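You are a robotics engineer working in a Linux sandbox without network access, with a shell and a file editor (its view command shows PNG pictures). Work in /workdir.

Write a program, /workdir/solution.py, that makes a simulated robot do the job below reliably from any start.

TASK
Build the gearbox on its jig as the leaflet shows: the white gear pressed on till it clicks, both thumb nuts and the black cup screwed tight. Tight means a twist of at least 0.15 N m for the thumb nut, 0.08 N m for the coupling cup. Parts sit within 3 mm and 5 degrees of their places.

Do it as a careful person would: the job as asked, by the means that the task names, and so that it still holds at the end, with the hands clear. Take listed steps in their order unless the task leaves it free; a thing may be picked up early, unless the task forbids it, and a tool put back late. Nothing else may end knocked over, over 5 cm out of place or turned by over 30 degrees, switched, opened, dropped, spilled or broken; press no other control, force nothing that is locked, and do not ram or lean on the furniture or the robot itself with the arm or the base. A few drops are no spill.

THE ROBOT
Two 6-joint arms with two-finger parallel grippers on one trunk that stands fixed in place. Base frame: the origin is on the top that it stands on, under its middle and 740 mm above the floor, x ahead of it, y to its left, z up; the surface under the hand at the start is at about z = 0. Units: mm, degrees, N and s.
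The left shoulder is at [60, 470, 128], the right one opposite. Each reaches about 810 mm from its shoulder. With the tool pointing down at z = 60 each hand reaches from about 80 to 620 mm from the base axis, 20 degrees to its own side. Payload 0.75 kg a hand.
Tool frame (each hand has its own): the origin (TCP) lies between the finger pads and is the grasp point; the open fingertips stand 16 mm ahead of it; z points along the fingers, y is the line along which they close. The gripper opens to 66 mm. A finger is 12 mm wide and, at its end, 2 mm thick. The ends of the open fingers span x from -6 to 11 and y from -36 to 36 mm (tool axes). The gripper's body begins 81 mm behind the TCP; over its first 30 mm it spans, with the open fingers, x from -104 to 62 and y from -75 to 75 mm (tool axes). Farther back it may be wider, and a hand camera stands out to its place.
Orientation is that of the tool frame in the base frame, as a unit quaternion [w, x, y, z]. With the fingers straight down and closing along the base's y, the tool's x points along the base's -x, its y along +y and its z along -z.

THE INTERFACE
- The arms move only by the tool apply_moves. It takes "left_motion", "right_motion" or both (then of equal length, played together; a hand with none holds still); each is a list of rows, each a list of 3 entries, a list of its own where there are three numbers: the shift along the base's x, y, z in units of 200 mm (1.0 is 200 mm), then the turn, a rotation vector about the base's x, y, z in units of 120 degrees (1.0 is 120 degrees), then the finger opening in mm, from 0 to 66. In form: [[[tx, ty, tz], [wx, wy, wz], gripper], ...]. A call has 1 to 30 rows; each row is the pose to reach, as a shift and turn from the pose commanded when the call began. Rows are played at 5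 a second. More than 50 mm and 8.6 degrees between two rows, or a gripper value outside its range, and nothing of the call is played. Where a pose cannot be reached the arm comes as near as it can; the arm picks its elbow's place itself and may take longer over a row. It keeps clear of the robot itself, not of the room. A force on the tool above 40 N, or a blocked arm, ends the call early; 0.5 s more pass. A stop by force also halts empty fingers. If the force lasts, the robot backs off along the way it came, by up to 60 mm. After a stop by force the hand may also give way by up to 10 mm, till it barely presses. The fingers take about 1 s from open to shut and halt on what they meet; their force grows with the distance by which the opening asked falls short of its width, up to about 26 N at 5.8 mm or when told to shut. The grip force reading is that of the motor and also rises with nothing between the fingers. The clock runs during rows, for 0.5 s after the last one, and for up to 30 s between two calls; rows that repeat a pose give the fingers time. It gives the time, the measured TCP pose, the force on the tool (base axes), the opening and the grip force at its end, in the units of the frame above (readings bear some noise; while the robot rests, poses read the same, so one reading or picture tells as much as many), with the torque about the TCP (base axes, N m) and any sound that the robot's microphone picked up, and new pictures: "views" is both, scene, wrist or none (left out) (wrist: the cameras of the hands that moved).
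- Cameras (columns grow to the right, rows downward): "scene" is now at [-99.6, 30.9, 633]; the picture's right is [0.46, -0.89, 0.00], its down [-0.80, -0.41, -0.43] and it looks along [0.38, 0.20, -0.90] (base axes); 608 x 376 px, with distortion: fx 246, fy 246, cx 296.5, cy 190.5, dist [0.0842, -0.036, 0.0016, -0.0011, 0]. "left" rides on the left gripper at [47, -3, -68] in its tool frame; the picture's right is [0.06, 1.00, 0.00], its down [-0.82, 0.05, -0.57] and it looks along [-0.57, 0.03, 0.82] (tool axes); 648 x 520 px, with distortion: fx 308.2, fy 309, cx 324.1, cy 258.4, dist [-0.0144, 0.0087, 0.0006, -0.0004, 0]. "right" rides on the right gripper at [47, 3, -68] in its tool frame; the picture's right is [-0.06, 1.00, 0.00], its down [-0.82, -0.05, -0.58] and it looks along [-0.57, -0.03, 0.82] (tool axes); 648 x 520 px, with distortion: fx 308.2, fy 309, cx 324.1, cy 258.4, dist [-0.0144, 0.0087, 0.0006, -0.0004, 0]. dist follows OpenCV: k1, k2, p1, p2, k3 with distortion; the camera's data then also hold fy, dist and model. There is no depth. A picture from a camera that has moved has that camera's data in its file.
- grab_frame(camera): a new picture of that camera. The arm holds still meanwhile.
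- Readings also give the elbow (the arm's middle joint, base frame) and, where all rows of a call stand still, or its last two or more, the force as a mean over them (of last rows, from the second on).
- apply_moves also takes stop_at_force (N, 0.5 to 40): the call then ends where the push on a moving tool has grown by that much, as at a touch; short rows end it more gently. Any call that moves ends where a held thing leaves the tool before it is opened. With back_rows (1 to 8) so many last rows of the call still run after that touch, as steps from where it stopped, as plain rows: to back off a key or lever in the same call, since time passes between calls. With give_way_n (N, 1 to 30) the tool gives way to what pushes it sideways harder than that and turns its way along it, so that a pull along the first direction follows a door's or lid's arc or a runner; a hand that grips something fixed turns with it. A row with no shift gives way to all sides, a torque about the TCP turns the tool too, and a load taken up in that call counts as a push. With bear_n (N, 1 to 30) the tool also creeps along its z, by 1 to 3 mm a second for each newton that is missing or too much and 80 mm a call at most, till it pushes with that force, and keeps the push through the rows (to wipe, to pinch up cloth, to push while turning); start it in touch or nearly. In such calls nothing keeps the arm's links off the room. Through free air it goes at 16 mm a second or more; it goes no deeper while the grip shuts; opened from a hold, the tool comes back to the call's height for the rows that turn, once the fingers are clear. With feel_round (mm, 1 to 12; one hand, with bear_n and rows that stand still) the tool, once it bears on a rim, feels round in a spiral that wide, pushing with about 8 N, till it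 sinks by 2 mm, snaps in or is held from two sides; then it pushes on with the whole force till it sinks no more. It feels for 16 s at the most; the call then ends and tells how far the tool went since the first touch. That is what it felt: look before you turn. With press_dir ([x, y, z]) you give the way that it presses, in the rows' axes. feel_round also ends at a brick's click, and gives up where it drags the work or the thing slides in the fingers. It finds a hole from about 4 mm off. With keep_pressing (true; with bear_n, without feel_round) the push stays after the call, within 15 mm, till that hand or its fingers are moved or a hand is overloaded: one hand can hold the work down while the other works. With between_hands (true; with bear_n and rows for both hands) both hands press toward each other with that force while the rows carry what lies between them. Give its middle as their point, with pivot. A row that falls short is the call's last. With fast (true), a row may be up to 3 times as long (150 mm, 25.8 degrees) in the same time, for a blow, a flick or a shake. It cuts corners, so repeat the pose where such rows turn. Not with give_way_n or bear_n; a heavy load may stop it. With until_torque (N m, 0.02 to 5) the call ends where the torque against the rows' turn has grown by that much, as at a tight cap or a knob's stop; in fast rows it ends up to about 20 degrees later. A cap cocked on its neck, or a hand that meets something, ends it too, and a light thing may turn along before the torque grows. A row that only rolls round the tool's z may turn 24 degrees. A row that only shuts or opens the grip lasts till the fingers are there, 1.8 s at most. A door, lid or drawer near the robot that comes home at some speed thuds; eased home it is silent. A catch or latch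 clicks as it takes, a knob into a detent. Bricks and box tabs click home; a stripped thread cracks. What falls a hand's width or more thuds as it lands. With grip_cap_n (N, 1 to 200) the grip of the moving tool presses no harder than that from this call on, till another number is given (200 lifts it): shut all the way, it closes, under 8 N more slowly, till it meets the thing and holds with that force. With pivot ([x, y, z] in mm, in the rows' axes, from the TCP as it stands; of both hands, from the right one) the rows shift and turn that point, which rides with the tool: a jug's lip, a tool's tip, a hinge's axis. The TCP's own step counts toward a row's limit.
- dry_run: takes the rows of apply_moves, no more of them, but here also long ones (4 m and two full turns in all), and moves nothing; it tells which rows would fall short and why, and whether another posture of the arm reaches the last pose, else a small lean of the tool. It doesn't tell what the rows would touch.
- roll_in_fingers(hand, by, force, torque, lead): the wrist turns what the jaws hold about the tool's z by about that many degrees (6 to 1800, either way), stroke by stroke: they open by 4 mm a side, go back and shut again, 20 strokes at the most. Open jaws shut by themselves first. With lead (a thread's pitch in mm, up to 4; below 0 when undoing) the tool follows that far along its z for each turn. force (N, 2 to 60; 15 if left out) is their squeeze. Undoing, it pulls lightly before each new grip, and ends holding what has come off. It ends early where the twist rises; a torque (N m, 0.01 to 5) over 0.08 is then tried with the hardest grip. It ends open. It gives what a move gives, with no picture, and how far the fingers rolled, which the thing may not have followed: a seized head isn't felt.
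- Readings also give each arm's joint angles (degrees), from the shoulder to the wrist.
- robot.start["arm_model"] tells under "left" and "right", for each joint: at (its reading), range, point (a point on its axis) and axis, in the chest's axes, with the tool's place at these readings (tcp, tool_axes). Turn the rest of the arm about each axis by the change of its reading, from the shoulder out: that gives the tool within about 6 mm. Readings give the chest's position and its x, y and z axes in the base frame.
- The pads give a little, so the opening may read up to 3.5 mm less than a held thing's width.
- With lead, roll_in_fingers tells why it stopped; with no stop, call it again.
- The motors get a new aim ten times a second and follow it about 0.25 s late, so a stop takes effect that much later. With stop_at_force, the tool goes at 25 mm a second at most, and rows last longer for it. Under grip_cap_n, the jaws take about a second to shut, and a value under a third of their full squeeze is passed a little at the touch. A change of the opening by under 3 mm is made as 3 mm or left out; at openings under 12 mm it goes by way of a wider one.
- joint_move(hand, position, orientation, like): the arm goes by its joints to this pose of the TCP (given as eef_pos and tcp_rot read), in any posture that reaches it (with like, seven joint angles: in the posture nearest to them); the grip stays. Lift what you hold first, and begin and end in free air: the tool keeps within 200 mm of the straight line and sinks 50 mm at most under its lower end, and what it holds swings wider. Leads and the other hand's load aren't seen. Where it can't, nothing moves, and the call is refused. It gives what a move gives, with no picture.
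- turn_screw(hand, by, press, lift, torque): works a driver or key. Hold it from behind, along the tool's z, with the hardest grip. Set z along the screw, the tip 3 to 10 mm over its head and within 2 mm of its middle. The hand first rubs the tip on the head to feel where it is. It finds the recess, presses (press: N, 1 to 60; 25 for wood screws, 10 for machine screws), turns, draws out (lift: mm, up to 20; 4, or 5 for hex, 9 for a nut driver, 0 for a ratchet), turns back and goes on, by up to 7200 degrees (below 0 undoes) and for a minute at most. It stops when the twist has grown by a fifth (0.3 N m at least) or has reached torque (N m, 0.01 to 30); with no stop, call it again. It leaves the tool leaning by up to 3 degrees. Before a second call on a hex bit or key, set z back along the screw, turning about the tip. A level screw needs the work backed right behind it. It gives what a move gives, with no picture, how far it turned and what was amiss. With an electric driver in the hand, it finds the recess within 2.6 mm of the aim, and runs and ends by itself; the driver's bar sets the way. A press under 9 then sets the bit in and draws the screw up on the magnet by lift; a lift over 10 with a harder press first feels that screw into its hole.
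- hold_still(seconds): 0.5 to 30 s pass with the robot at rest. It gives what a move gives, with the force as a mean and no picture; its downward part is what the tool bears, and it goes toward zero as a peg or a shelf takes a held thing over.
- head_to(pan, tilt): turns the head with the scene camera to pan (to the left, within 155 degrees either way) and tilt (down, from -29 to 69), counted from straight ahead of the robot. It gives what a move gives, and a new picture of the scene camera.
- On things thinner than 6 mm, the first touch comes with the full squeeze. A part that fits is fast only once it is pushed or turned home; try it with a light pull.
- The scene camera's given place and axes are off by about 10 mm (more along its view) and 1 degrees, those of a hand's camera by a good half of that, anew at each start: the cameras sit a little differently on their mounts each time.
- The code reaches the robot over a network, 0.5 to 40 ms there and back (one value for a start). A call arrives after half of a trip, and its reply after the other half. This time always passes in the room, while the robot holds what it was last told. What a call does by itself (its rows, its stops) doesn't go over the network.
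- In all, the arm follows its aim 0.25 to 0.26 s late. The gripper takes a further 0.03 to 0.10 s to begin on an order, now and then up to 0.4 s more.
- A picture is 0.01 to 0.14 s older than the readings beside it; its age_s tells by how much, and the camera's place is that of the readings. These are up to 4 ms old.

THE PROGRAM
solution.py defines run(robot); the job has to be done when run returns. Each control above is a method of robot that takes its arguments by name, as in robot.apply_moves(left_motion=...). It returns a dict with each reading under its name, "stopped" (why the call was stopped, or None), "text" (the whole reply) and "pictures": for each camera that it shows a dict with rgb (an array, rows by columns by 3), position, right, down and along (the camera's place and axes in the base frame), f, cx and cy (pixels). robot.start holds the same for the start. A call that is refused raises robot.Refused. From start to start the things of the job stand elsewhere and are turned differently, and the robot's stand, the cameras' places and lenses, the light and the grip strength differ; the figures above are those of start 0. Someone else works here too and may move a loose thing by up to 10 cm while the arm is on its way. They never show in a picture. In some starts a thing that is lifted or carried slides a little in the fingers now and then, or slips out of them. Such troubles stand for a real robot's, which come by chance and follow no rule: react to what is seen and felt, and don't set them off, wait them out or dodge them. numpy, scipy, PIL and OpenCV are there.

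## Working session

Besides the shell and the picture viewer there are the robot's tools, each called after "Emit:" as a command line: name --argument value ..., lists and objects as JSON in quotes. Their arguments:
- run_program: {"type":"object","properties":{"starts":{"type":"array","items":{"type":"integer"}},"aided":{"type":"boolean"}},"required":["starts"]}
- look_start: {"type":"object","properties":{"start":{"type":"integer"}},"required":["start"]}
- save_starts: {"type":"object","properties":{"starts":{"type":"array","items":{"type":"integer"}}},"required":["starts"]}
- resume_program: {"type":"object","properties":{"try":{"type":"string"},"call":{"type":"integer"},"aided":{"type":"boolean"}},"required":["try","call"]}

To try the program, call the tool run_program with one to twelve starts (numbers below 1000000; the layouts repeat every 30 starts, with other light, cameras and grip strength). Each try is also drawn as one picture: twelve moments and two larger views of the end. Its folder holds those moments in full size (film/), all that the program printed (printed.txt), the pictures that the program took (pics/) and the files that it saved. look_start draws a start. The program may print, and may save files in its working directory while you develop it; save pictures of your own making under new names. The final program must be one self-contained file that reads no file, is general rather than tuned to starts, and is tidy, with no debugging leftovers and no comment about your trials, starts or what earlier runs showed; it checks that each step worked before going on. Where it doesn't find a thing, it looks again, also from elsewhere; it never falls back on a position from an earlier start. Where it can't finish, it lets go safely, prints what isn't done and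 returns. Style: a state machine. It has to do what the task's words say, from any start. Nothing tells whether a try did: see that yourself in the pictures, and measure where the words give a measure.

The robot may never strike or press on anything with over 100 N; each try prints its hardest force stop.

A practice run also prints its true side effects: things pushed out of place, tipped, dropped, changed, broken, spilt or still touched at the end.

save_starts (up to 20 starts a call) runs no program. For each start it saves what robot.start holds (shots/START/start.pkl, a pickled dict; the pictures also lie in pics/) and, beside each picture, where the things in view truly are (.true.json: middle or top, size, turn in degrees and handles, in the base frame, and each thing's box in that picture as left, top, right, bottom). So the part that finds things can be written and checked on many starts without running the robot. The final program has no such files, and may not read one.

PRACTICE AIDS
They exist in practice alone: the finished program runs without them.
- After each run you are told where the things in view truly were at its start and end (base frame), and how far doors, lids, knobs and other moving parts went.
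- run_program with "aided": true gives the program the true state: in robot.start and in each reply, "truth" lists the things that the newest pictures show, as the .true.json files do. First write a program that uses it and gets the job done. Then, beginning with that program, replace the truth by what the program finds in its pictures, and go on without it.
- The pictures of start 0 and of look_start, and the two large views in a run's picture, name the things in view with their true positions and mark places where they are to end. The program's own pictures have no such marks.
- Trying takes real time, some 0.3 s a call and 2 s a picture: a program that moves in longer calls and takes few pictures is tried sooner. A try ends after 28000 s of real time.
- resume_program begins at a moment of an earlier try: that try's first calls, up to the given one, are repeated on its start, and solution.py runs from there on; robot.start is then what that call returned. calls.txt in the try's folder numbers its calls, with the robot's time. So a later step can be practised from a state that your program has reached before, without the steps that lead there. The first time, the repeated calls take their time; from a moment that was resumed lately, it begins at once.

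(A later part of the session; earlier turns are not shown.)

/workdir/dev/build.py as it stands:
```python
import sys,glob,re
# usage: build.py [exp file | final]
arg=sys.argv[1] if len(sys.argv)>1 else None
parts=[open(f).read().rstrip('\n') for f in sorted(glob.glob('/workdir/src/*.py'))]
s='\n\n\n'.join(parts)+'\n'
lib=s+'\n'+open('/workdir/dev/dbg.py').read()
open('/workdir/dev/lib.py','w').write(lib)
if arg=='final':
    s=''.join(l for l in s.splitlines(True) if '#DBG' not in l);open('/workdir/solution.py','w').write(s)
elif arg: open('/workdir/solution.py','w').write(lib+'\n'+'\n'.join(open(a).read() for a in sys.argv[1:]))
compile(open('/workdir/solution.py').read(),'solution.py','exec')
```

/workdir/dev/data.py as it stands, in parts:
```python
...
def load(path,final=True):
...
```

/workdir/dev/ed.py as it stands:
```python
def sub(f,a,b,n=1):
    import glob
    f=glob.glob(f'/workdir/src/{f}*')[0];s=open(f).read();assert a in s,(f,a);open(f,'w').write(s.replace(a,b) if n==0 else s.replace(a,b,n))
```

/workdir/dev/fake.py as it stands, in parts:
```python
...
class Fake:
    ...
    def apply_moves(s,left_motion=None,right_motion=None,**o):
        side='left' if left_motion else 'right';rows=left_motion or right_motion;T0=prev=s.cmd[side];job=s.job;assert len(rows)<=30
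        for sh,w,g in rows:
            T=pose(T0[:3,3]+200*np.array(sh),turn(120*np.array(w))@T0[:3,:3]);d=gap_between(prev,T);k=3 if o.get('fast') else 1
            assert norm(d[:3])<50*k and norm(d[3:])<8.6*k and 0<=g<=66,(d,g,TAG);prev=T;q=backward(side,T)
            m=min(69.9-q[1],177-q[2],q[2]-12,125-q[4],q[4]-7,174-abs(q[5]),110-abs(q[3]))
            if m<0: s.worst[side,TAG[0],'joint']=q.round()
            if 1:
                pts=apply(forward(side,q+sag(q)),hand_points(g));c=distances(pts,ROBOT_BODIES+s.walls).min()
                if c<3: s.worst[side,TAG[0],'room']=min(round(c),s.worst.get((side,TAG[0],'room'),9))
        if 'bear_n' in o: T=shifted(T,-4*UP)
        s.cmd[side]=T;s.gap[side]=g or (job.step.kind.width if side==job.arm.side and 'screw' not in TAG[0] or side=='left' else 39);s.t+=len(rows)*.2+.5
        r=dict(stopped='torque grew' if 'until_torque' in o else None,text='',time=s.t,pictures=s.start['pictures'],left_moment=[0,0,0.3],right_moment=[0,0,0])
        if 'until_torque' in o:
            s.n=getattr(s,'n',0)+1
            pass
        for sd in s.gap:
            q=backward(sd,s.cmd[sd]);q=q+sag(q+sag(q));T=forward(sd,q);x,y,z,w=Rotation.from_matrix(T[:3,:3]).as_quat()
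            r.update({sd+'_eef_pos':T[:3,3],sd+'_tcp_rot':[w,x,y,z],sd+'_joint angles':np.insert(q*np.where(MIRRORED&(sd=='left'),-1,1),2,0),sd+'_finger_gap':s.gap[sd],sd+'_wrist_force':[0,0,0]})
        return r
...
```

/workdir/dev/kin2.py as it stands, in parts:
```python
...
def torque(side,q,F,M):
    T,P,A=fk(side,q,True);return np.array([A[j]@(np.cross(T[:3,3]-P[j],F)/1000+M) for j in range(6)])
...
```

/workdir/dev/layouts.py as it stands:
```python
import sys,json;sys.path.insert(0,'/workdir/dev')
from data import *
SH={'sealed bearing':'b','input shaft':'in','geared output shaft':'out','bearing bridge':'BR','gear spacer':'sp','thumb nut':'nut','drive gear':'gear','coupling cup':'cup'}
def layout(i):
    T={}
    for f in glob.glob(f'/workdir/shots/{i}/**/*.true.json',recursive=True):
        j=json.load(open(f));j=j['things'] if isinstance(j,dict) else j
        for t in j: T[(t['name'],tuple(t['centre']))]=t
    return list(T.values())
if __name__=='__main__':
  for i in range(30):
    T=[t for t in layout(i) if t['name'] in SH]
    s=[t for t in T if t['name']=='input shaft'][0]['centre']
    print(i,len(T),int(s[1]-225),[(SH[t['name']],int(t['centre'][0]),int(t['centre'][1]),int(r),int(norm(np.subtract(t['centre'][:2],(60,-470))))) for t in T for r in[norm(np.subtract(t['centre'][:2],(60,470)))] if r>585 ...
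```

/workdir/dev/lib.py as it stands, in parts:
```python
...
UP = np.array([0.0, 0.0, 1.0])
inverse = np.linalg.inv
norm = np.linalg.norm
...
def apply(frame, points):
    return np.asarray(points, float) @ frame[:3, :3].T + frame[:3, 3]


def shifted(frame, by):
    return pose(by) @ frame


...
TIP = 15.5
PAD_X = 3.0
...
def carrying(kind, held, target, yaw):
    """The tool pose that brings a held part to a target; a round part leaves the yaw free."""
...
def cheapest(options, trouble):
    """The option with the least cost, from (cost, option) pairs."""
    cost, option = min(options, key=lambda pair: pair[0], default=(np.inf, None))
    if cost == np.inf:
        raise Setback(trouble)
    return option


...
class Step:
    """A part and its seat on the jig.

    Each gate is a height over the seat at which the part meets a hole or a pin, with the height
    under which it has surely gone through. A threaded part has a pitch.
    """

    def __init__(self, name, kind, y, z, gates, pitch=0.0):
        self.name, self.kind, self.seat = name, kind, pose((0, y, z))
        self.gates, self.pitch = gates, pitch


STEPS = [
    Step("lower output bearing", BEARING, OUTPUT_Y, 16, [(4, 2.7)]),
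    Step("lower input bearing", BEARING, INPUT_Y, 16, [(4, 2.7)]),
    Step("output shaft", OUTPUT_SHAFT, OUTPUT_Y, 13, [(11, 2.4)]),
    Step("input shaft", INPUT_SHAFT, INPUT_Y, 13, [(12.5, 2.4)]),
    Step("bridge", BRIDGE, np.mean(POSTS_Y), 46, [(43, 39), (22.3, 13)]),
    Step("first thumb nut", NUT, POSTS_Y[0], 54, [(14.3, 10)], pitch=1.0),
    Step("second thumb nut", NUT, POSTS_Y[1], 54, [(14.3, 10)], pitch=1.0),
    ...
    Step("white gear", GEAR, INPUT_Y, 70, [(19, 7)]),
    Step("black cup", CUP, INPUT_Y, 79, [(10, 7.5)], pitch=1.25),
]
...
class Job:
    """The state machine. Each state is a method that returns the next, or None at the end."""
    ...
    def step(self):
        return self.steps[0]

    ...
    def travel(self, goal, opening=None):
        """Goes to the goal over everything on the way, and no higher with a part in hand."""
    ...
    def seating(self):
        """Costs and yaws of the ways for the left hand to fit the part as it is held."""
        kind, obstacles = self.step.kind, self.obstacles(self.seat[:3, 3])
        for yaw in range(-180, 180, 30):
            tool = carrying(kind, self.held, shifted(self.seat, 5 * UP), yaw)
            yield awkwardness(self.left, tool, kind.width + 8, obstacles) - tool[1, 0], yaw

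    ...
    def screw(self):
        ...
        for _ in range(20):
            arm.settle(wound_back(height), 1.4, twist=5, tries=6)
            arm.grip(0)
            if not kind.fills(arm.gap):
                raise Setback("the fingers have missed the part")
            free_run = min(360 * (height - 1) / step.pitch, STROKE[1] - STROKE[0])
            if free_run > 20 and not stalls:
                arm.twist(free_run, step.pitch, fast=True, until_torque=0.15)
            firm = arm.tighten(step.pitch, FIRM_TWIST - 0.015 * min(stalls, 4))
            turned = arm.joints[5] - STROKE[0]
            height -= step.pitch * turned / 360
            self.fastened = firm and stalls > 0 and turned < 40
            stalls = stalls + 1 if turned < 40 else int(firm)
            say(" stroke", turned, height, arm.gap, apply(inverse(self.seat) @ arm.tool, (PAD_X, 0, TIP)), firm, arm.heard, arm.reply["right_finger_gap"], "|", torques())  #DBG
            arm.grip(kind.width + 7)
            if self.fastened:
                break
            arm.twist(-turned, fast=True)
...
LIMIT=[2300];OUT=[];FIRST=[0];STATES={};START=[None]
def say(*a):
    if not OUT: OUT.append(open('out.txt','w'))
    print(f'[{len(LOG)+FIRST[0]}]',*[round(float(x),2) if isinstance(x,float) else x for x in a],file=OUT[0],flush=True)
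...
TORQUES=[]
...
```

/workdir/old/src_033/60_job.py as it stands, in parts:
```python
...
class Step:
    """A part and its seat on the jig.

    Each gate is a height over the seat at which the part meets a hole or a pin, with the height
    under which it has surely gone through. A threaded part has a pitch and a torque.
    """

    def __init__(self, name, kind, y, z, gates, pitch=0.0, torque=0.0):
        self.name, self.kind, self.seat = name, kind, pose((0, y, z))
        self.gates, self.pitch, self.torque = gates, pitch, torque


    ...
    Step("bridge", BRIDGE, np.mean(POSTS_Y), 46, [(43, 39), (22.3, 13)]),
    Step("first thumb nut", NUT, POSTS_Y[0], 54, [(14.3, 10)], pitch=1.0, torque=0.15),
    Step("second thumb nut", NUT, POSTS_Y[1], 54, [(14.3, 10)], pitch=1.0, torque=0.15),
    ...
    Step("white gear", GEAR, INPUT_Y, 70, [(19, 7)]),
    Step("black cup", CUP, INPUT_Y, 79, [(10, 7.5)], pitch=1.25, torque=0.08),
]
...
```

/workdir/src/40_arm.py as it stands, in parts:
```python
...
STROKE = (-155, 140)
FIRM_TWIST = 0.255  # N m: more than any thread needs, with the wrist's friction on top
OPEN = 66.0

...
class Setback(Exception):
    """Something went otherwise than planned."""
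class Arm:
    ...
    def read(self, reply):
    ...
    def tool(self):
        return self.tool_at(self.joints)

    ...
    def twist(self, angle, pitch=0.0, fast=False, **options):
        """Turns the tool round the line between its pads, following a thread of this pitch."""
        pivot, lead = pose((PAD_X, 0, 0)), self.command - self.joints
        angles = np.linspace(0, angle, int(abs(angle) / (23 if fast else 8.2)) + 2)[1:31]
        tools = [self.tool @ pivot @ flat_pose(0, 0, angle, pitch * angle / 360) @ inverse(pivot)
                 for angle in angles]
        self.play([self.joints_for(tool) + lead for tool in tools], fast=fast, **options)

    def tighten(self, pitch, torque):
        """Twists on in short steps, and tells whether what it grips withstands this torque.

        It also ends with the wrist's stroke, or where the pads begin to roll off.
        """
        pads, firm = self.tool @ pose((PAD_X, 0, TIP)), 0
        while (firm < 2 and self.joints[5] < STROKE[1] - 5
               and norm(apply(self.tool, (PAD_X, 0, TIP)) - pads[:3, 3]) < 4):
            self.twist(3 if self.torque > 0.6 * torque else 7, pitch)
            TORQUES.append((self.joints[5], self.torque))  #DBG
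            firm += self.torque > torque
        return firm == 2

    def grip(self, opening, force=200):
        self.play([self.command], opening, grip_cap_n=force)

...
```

```bash
cd /workdir && python - <<'E'
import sys;sys.path.insert(0,'dev')
from data import *
d=pickle.load(open('runs/039_start55/log.pkl','rb'))
for k,e in enumerate(d['log'][:48]):
    r=e['reply'];print(k,e['q'][5].round(0),round(-e['tool'][:3,2]@r['left_moment'],2),apply(e['tool'],(PAD_X,0,TIP)).round()[:2],round(norm(r['left_wrist_force'])),r['left_finger_gap'],'STOP'*bool(r['stopped']),end=' | ')
E
grep -E "##|check|close|have|SETB" runs/039_start55/out.txt | cut -c1-150 | head -20
```

```text
0 57.0 -0.05 [340. 289.] 6 34.8  | 1 57.0 0.04 [340. 290.] 2 34.8  | 2 56.0 0.02 [342. 289.] 7 34.8  | 3 57.0 -0.05 [339. 291.] 6 34.8  | 4 57.0 -0.0 [339. 290.] 3 34.8  | 5 57.0 -0.06 [339. 290.] 4 34.8  | 6 57.0 0.01 [339. 290.] 2 22.7  | 7 56.0 -0.09 [340. 290.] 5 22.7  | 8 55.0 -0.1 [340. 290.] 5 22.4  | 9 54.0 -0.11 [339. 290.] 4 22.4  | 10 53.0 -0.29 [339. 290.] 2 22.4  | 11 51.0 -0.29 [340. 290.] 1 22.4  | 12 49.0 -0.31 [340. 290.] 0 22.4  | 13 48.0 -0.17 [339. 290.] 4 22.4  | 14 46.0 -0.27 [340. 290.] 3 22.4  | 15 45.0 -0.22 [339. 290.] 1 22.4  | 16 43.0 -0.26 [339. 290.] 1 22.4  | 17 41.0 -0.09 [339. 290.] 8 22.4  | 18 40.0 -0.23 [339. 290.] 2 22.4  | 19 39.0 -0.17 [339. 290.] 6 22.4  | 20 37.0 -0.19 [339. 290.] 5 22.4  | 21 35.0 -0.18 [339. 290.] 5 22.4  | 22 34.0 -0.2 [339. 290.] 5 22.4  | 23 32.0 -0.18 [339. 290.] 5 22.4  | 24 30.0 -0.01 [339. 290.] 8 22.4  | 25 29.0 -0.13 [339. 290.] 5 22.4  | 26 27.0 0.01 [339. 290.] 10 22.4  | 27 26.0 -0.1 [339. 290.] 6 22.4  | 28 25.0 -0.12 [339. 290.] 5 22.4  | 29 23.0 -0.06 [339. 290.] 5 22.4  | 30 22.0 -0.09 [339. 290.] 6 22.4  | 31 17.0 -0.09 [339.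 290.] 9 22.4  | 32 14.0 -0.45 [339. 290.] 10 22.4  | 33 11.0 -0.77 [338. 291.] 9 22.4  | 34 8.0 -1.0 [338. 291.] 9 22.7  | 35 4.0 -1.19 [337. 292.] 12 22.4  | 36 0.0 -1.37 [335. 293.] 21 22.7  | 37 -6.0 -1.31 [331. 294.] 23 21.3  | 38 -11.0 -1.18 [327. 294.] 31 18.7  | 39 -17.0 0.05 [321. 295.] 5 0.0 STOP | 40 -17.0 -0.0 [322. 295.] 4 7.9  | 41 -17.0 0.09 [323. 294.] 8 7.9  | 42 47.0 0.06 [300. 543.] 7 7.9  | 43 -19.0 0.08 [ 417. -312.] 6 7.9  | 44 -19.0 0.04 [ 417. -312.] 4 7.9  | 45 -60.0 0.04 [ 331. -331.] 4 7.9  | 46 -60.0 0.03 [ 331. -331.] 4 7.9  | 47 -65.0 0.05 [ 190. -241.] 4 7.9  | [776] ## undo black cup 0
[816] SETBACK stopped in row 1 (left hand): the force on the tool passed its limit at 50 N (the readings are from after the stop); the commanded pose 
[816] ## recover first thumb nut 1588.8
[818] ## search first thumb nut 1591.5
[858] ## pick first thumb nut 1685.4
[858] ## search first thumb nut 1685.4
[900]  have thumb nut [ 445. -310.   11.] 90 0.58 | NO TRUTH
[900] ## pick first thumb nut 1811.7
[905]  close [(array([ 6.7, -3.2,  4.9, -0. ,  0. , -2.5]), np.float64(0.21), -15), (array([  6.6, -11.5,   2.9,   0.1,   0. ,  -1.9]), np.float64(0.2
[905] ## search first thumb nut 1854.7
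[952] ## pick first thumb nut 1994.3
[952] ## search first thumb nut 1994.3
```

```bash
cd /workdir && export OMP_NUM_THREADS=1 && python - <<'E'
import sys,re;sys.path.insert(0,'dev')
from ed import sub
s=open('src/40_arm.py').read()
a=s.index('    def tighten');b=s.index('    def grip')
s=s[:a]+'''    def tighten(self, pitch, torque):
        """Twists on in short steps, and tells whether what it grips withstands this torque.

        It also ends with the wrist's stroke, or where the pads begin to roll off.
        """
        start, readings = self.tool, [0.0, 0.0, 0.0]
        while self.joints[5] < STROKE[1] - 5 and norm((self.tool - start) @ (PAD_X, 0, TIP, 1)) < 4:
            self.twist(3 if max(readings[1:]) > 0.15 else 7, pitch)
            TORQUES.append((self.joints[5], self.torque))  #DBG
            readings = [*readings[1:], self.torque]
            if np.mean(readings) > torque:
                return True
        return False

'''+s[b:]
s=s.replace("FIRM_TWIST = 0.255  # N m: more than any thread needs, with the wrist's friction on top\n","")
open('src/40_arm.py','w').write(s)
sub('60','''A threaded part has a pitch.''','''A threaded part has a pitch and a torque.''')
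sub('60','gates, pitch=0.0):','gates, pitch=0.0, torque=0.0):')
sub('60','self.gates, self.pitch = gates, pitch','self.gates, self.pitch, self.torque = gates, pitch, torque')
sub('60','pitch=1.0)','pitch=1.0, torque=0.15)',0)
sub('60','pitch=1.25)','pitch=1.25, torque=0.08)')
sub('60','''            firm = arm.tighten(step.pitch, FIRM_TWIST - 0.015 * min(stalls, 4))
''','''            # The margin covers the wrist's friction; it shrinks where the pads keep slipping.
            firm = arm.tighten(step.pitch, step.torque + max(0.16 - 0.015 * stalls, 0.075))
''')
E
python dev/build.py; grep -h -B3 -A1 -E "SETBACK.*(left the|held thing|fingers stand)" runs/029_*/out.txt runs/03[236]_*/out.txt | grep -E "recover" | awk '{$1="";$2="";$3="";$NF="";print}' | sort | uniq -c
```

```text
      4    black cup 
      1    bridge 
      6    first thumb nut 
      4    second thumb nut 
```

```bash
cd /workdir && cat > dev/inject.py <<'E'
LIMIT[0]=3600
CHANCE=dict.fromkeys((s.name for s in STEPS),0.3);CHANCE.update({'output shaft':.6,'input shaft':.6,'bridge':.6,'white gear':.5,'spacer':.4,'black cup':.4})
_fit=Job.fit;DROPPED=set();RNG=[]
def fit(self):
    if not RNG: RNG.append(np.random.default_rng(int(START[0]['pictures']['left']['rgb'].sum())%100000))
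    if self.step.name not in DROPPED:
        DROPPED.add(self.step.name);u,f=RNG[0].random(2)
        if u<CHANCE[self.step.name]:
            arm=self.left;goal=carrying(self.step.kind,self.held,shifted(self.seat,(self.step.gates[0][0]+10)*UP),cheapest(self.seating(),''))
            mv=arm.move;arm.move=lambda *g,**k:mv(*g[:max(1,int(f*(len(g)-1)))],**k)
            try: self.travel(goal)
            finally: del arm.move
            say('DROP',self.step.name,(inverse(self.jig)@arm.tool@self.held)[:3,3].round());arm.grip(self.step.kind.width+4);arm.grip(0)
            raise Setback('test drop')
    return _fit(self)
Job.fit=fit
E
python dev/build.py dev/inject.py; export OMP_NUM_THREADS=1; sed -i 's/left_moment=\[0,0,0.3\]/left_moment=[0,0,0.35]/' dev/fake.py; python dev/fake.py 3 | cut -c1-200
```

```text
3 437 779 25 ok ['black cup'] {('right', 'screw black cup', 'joint'): array([ 68.,  44.,  61.,  58.,   7., 120.])}
```

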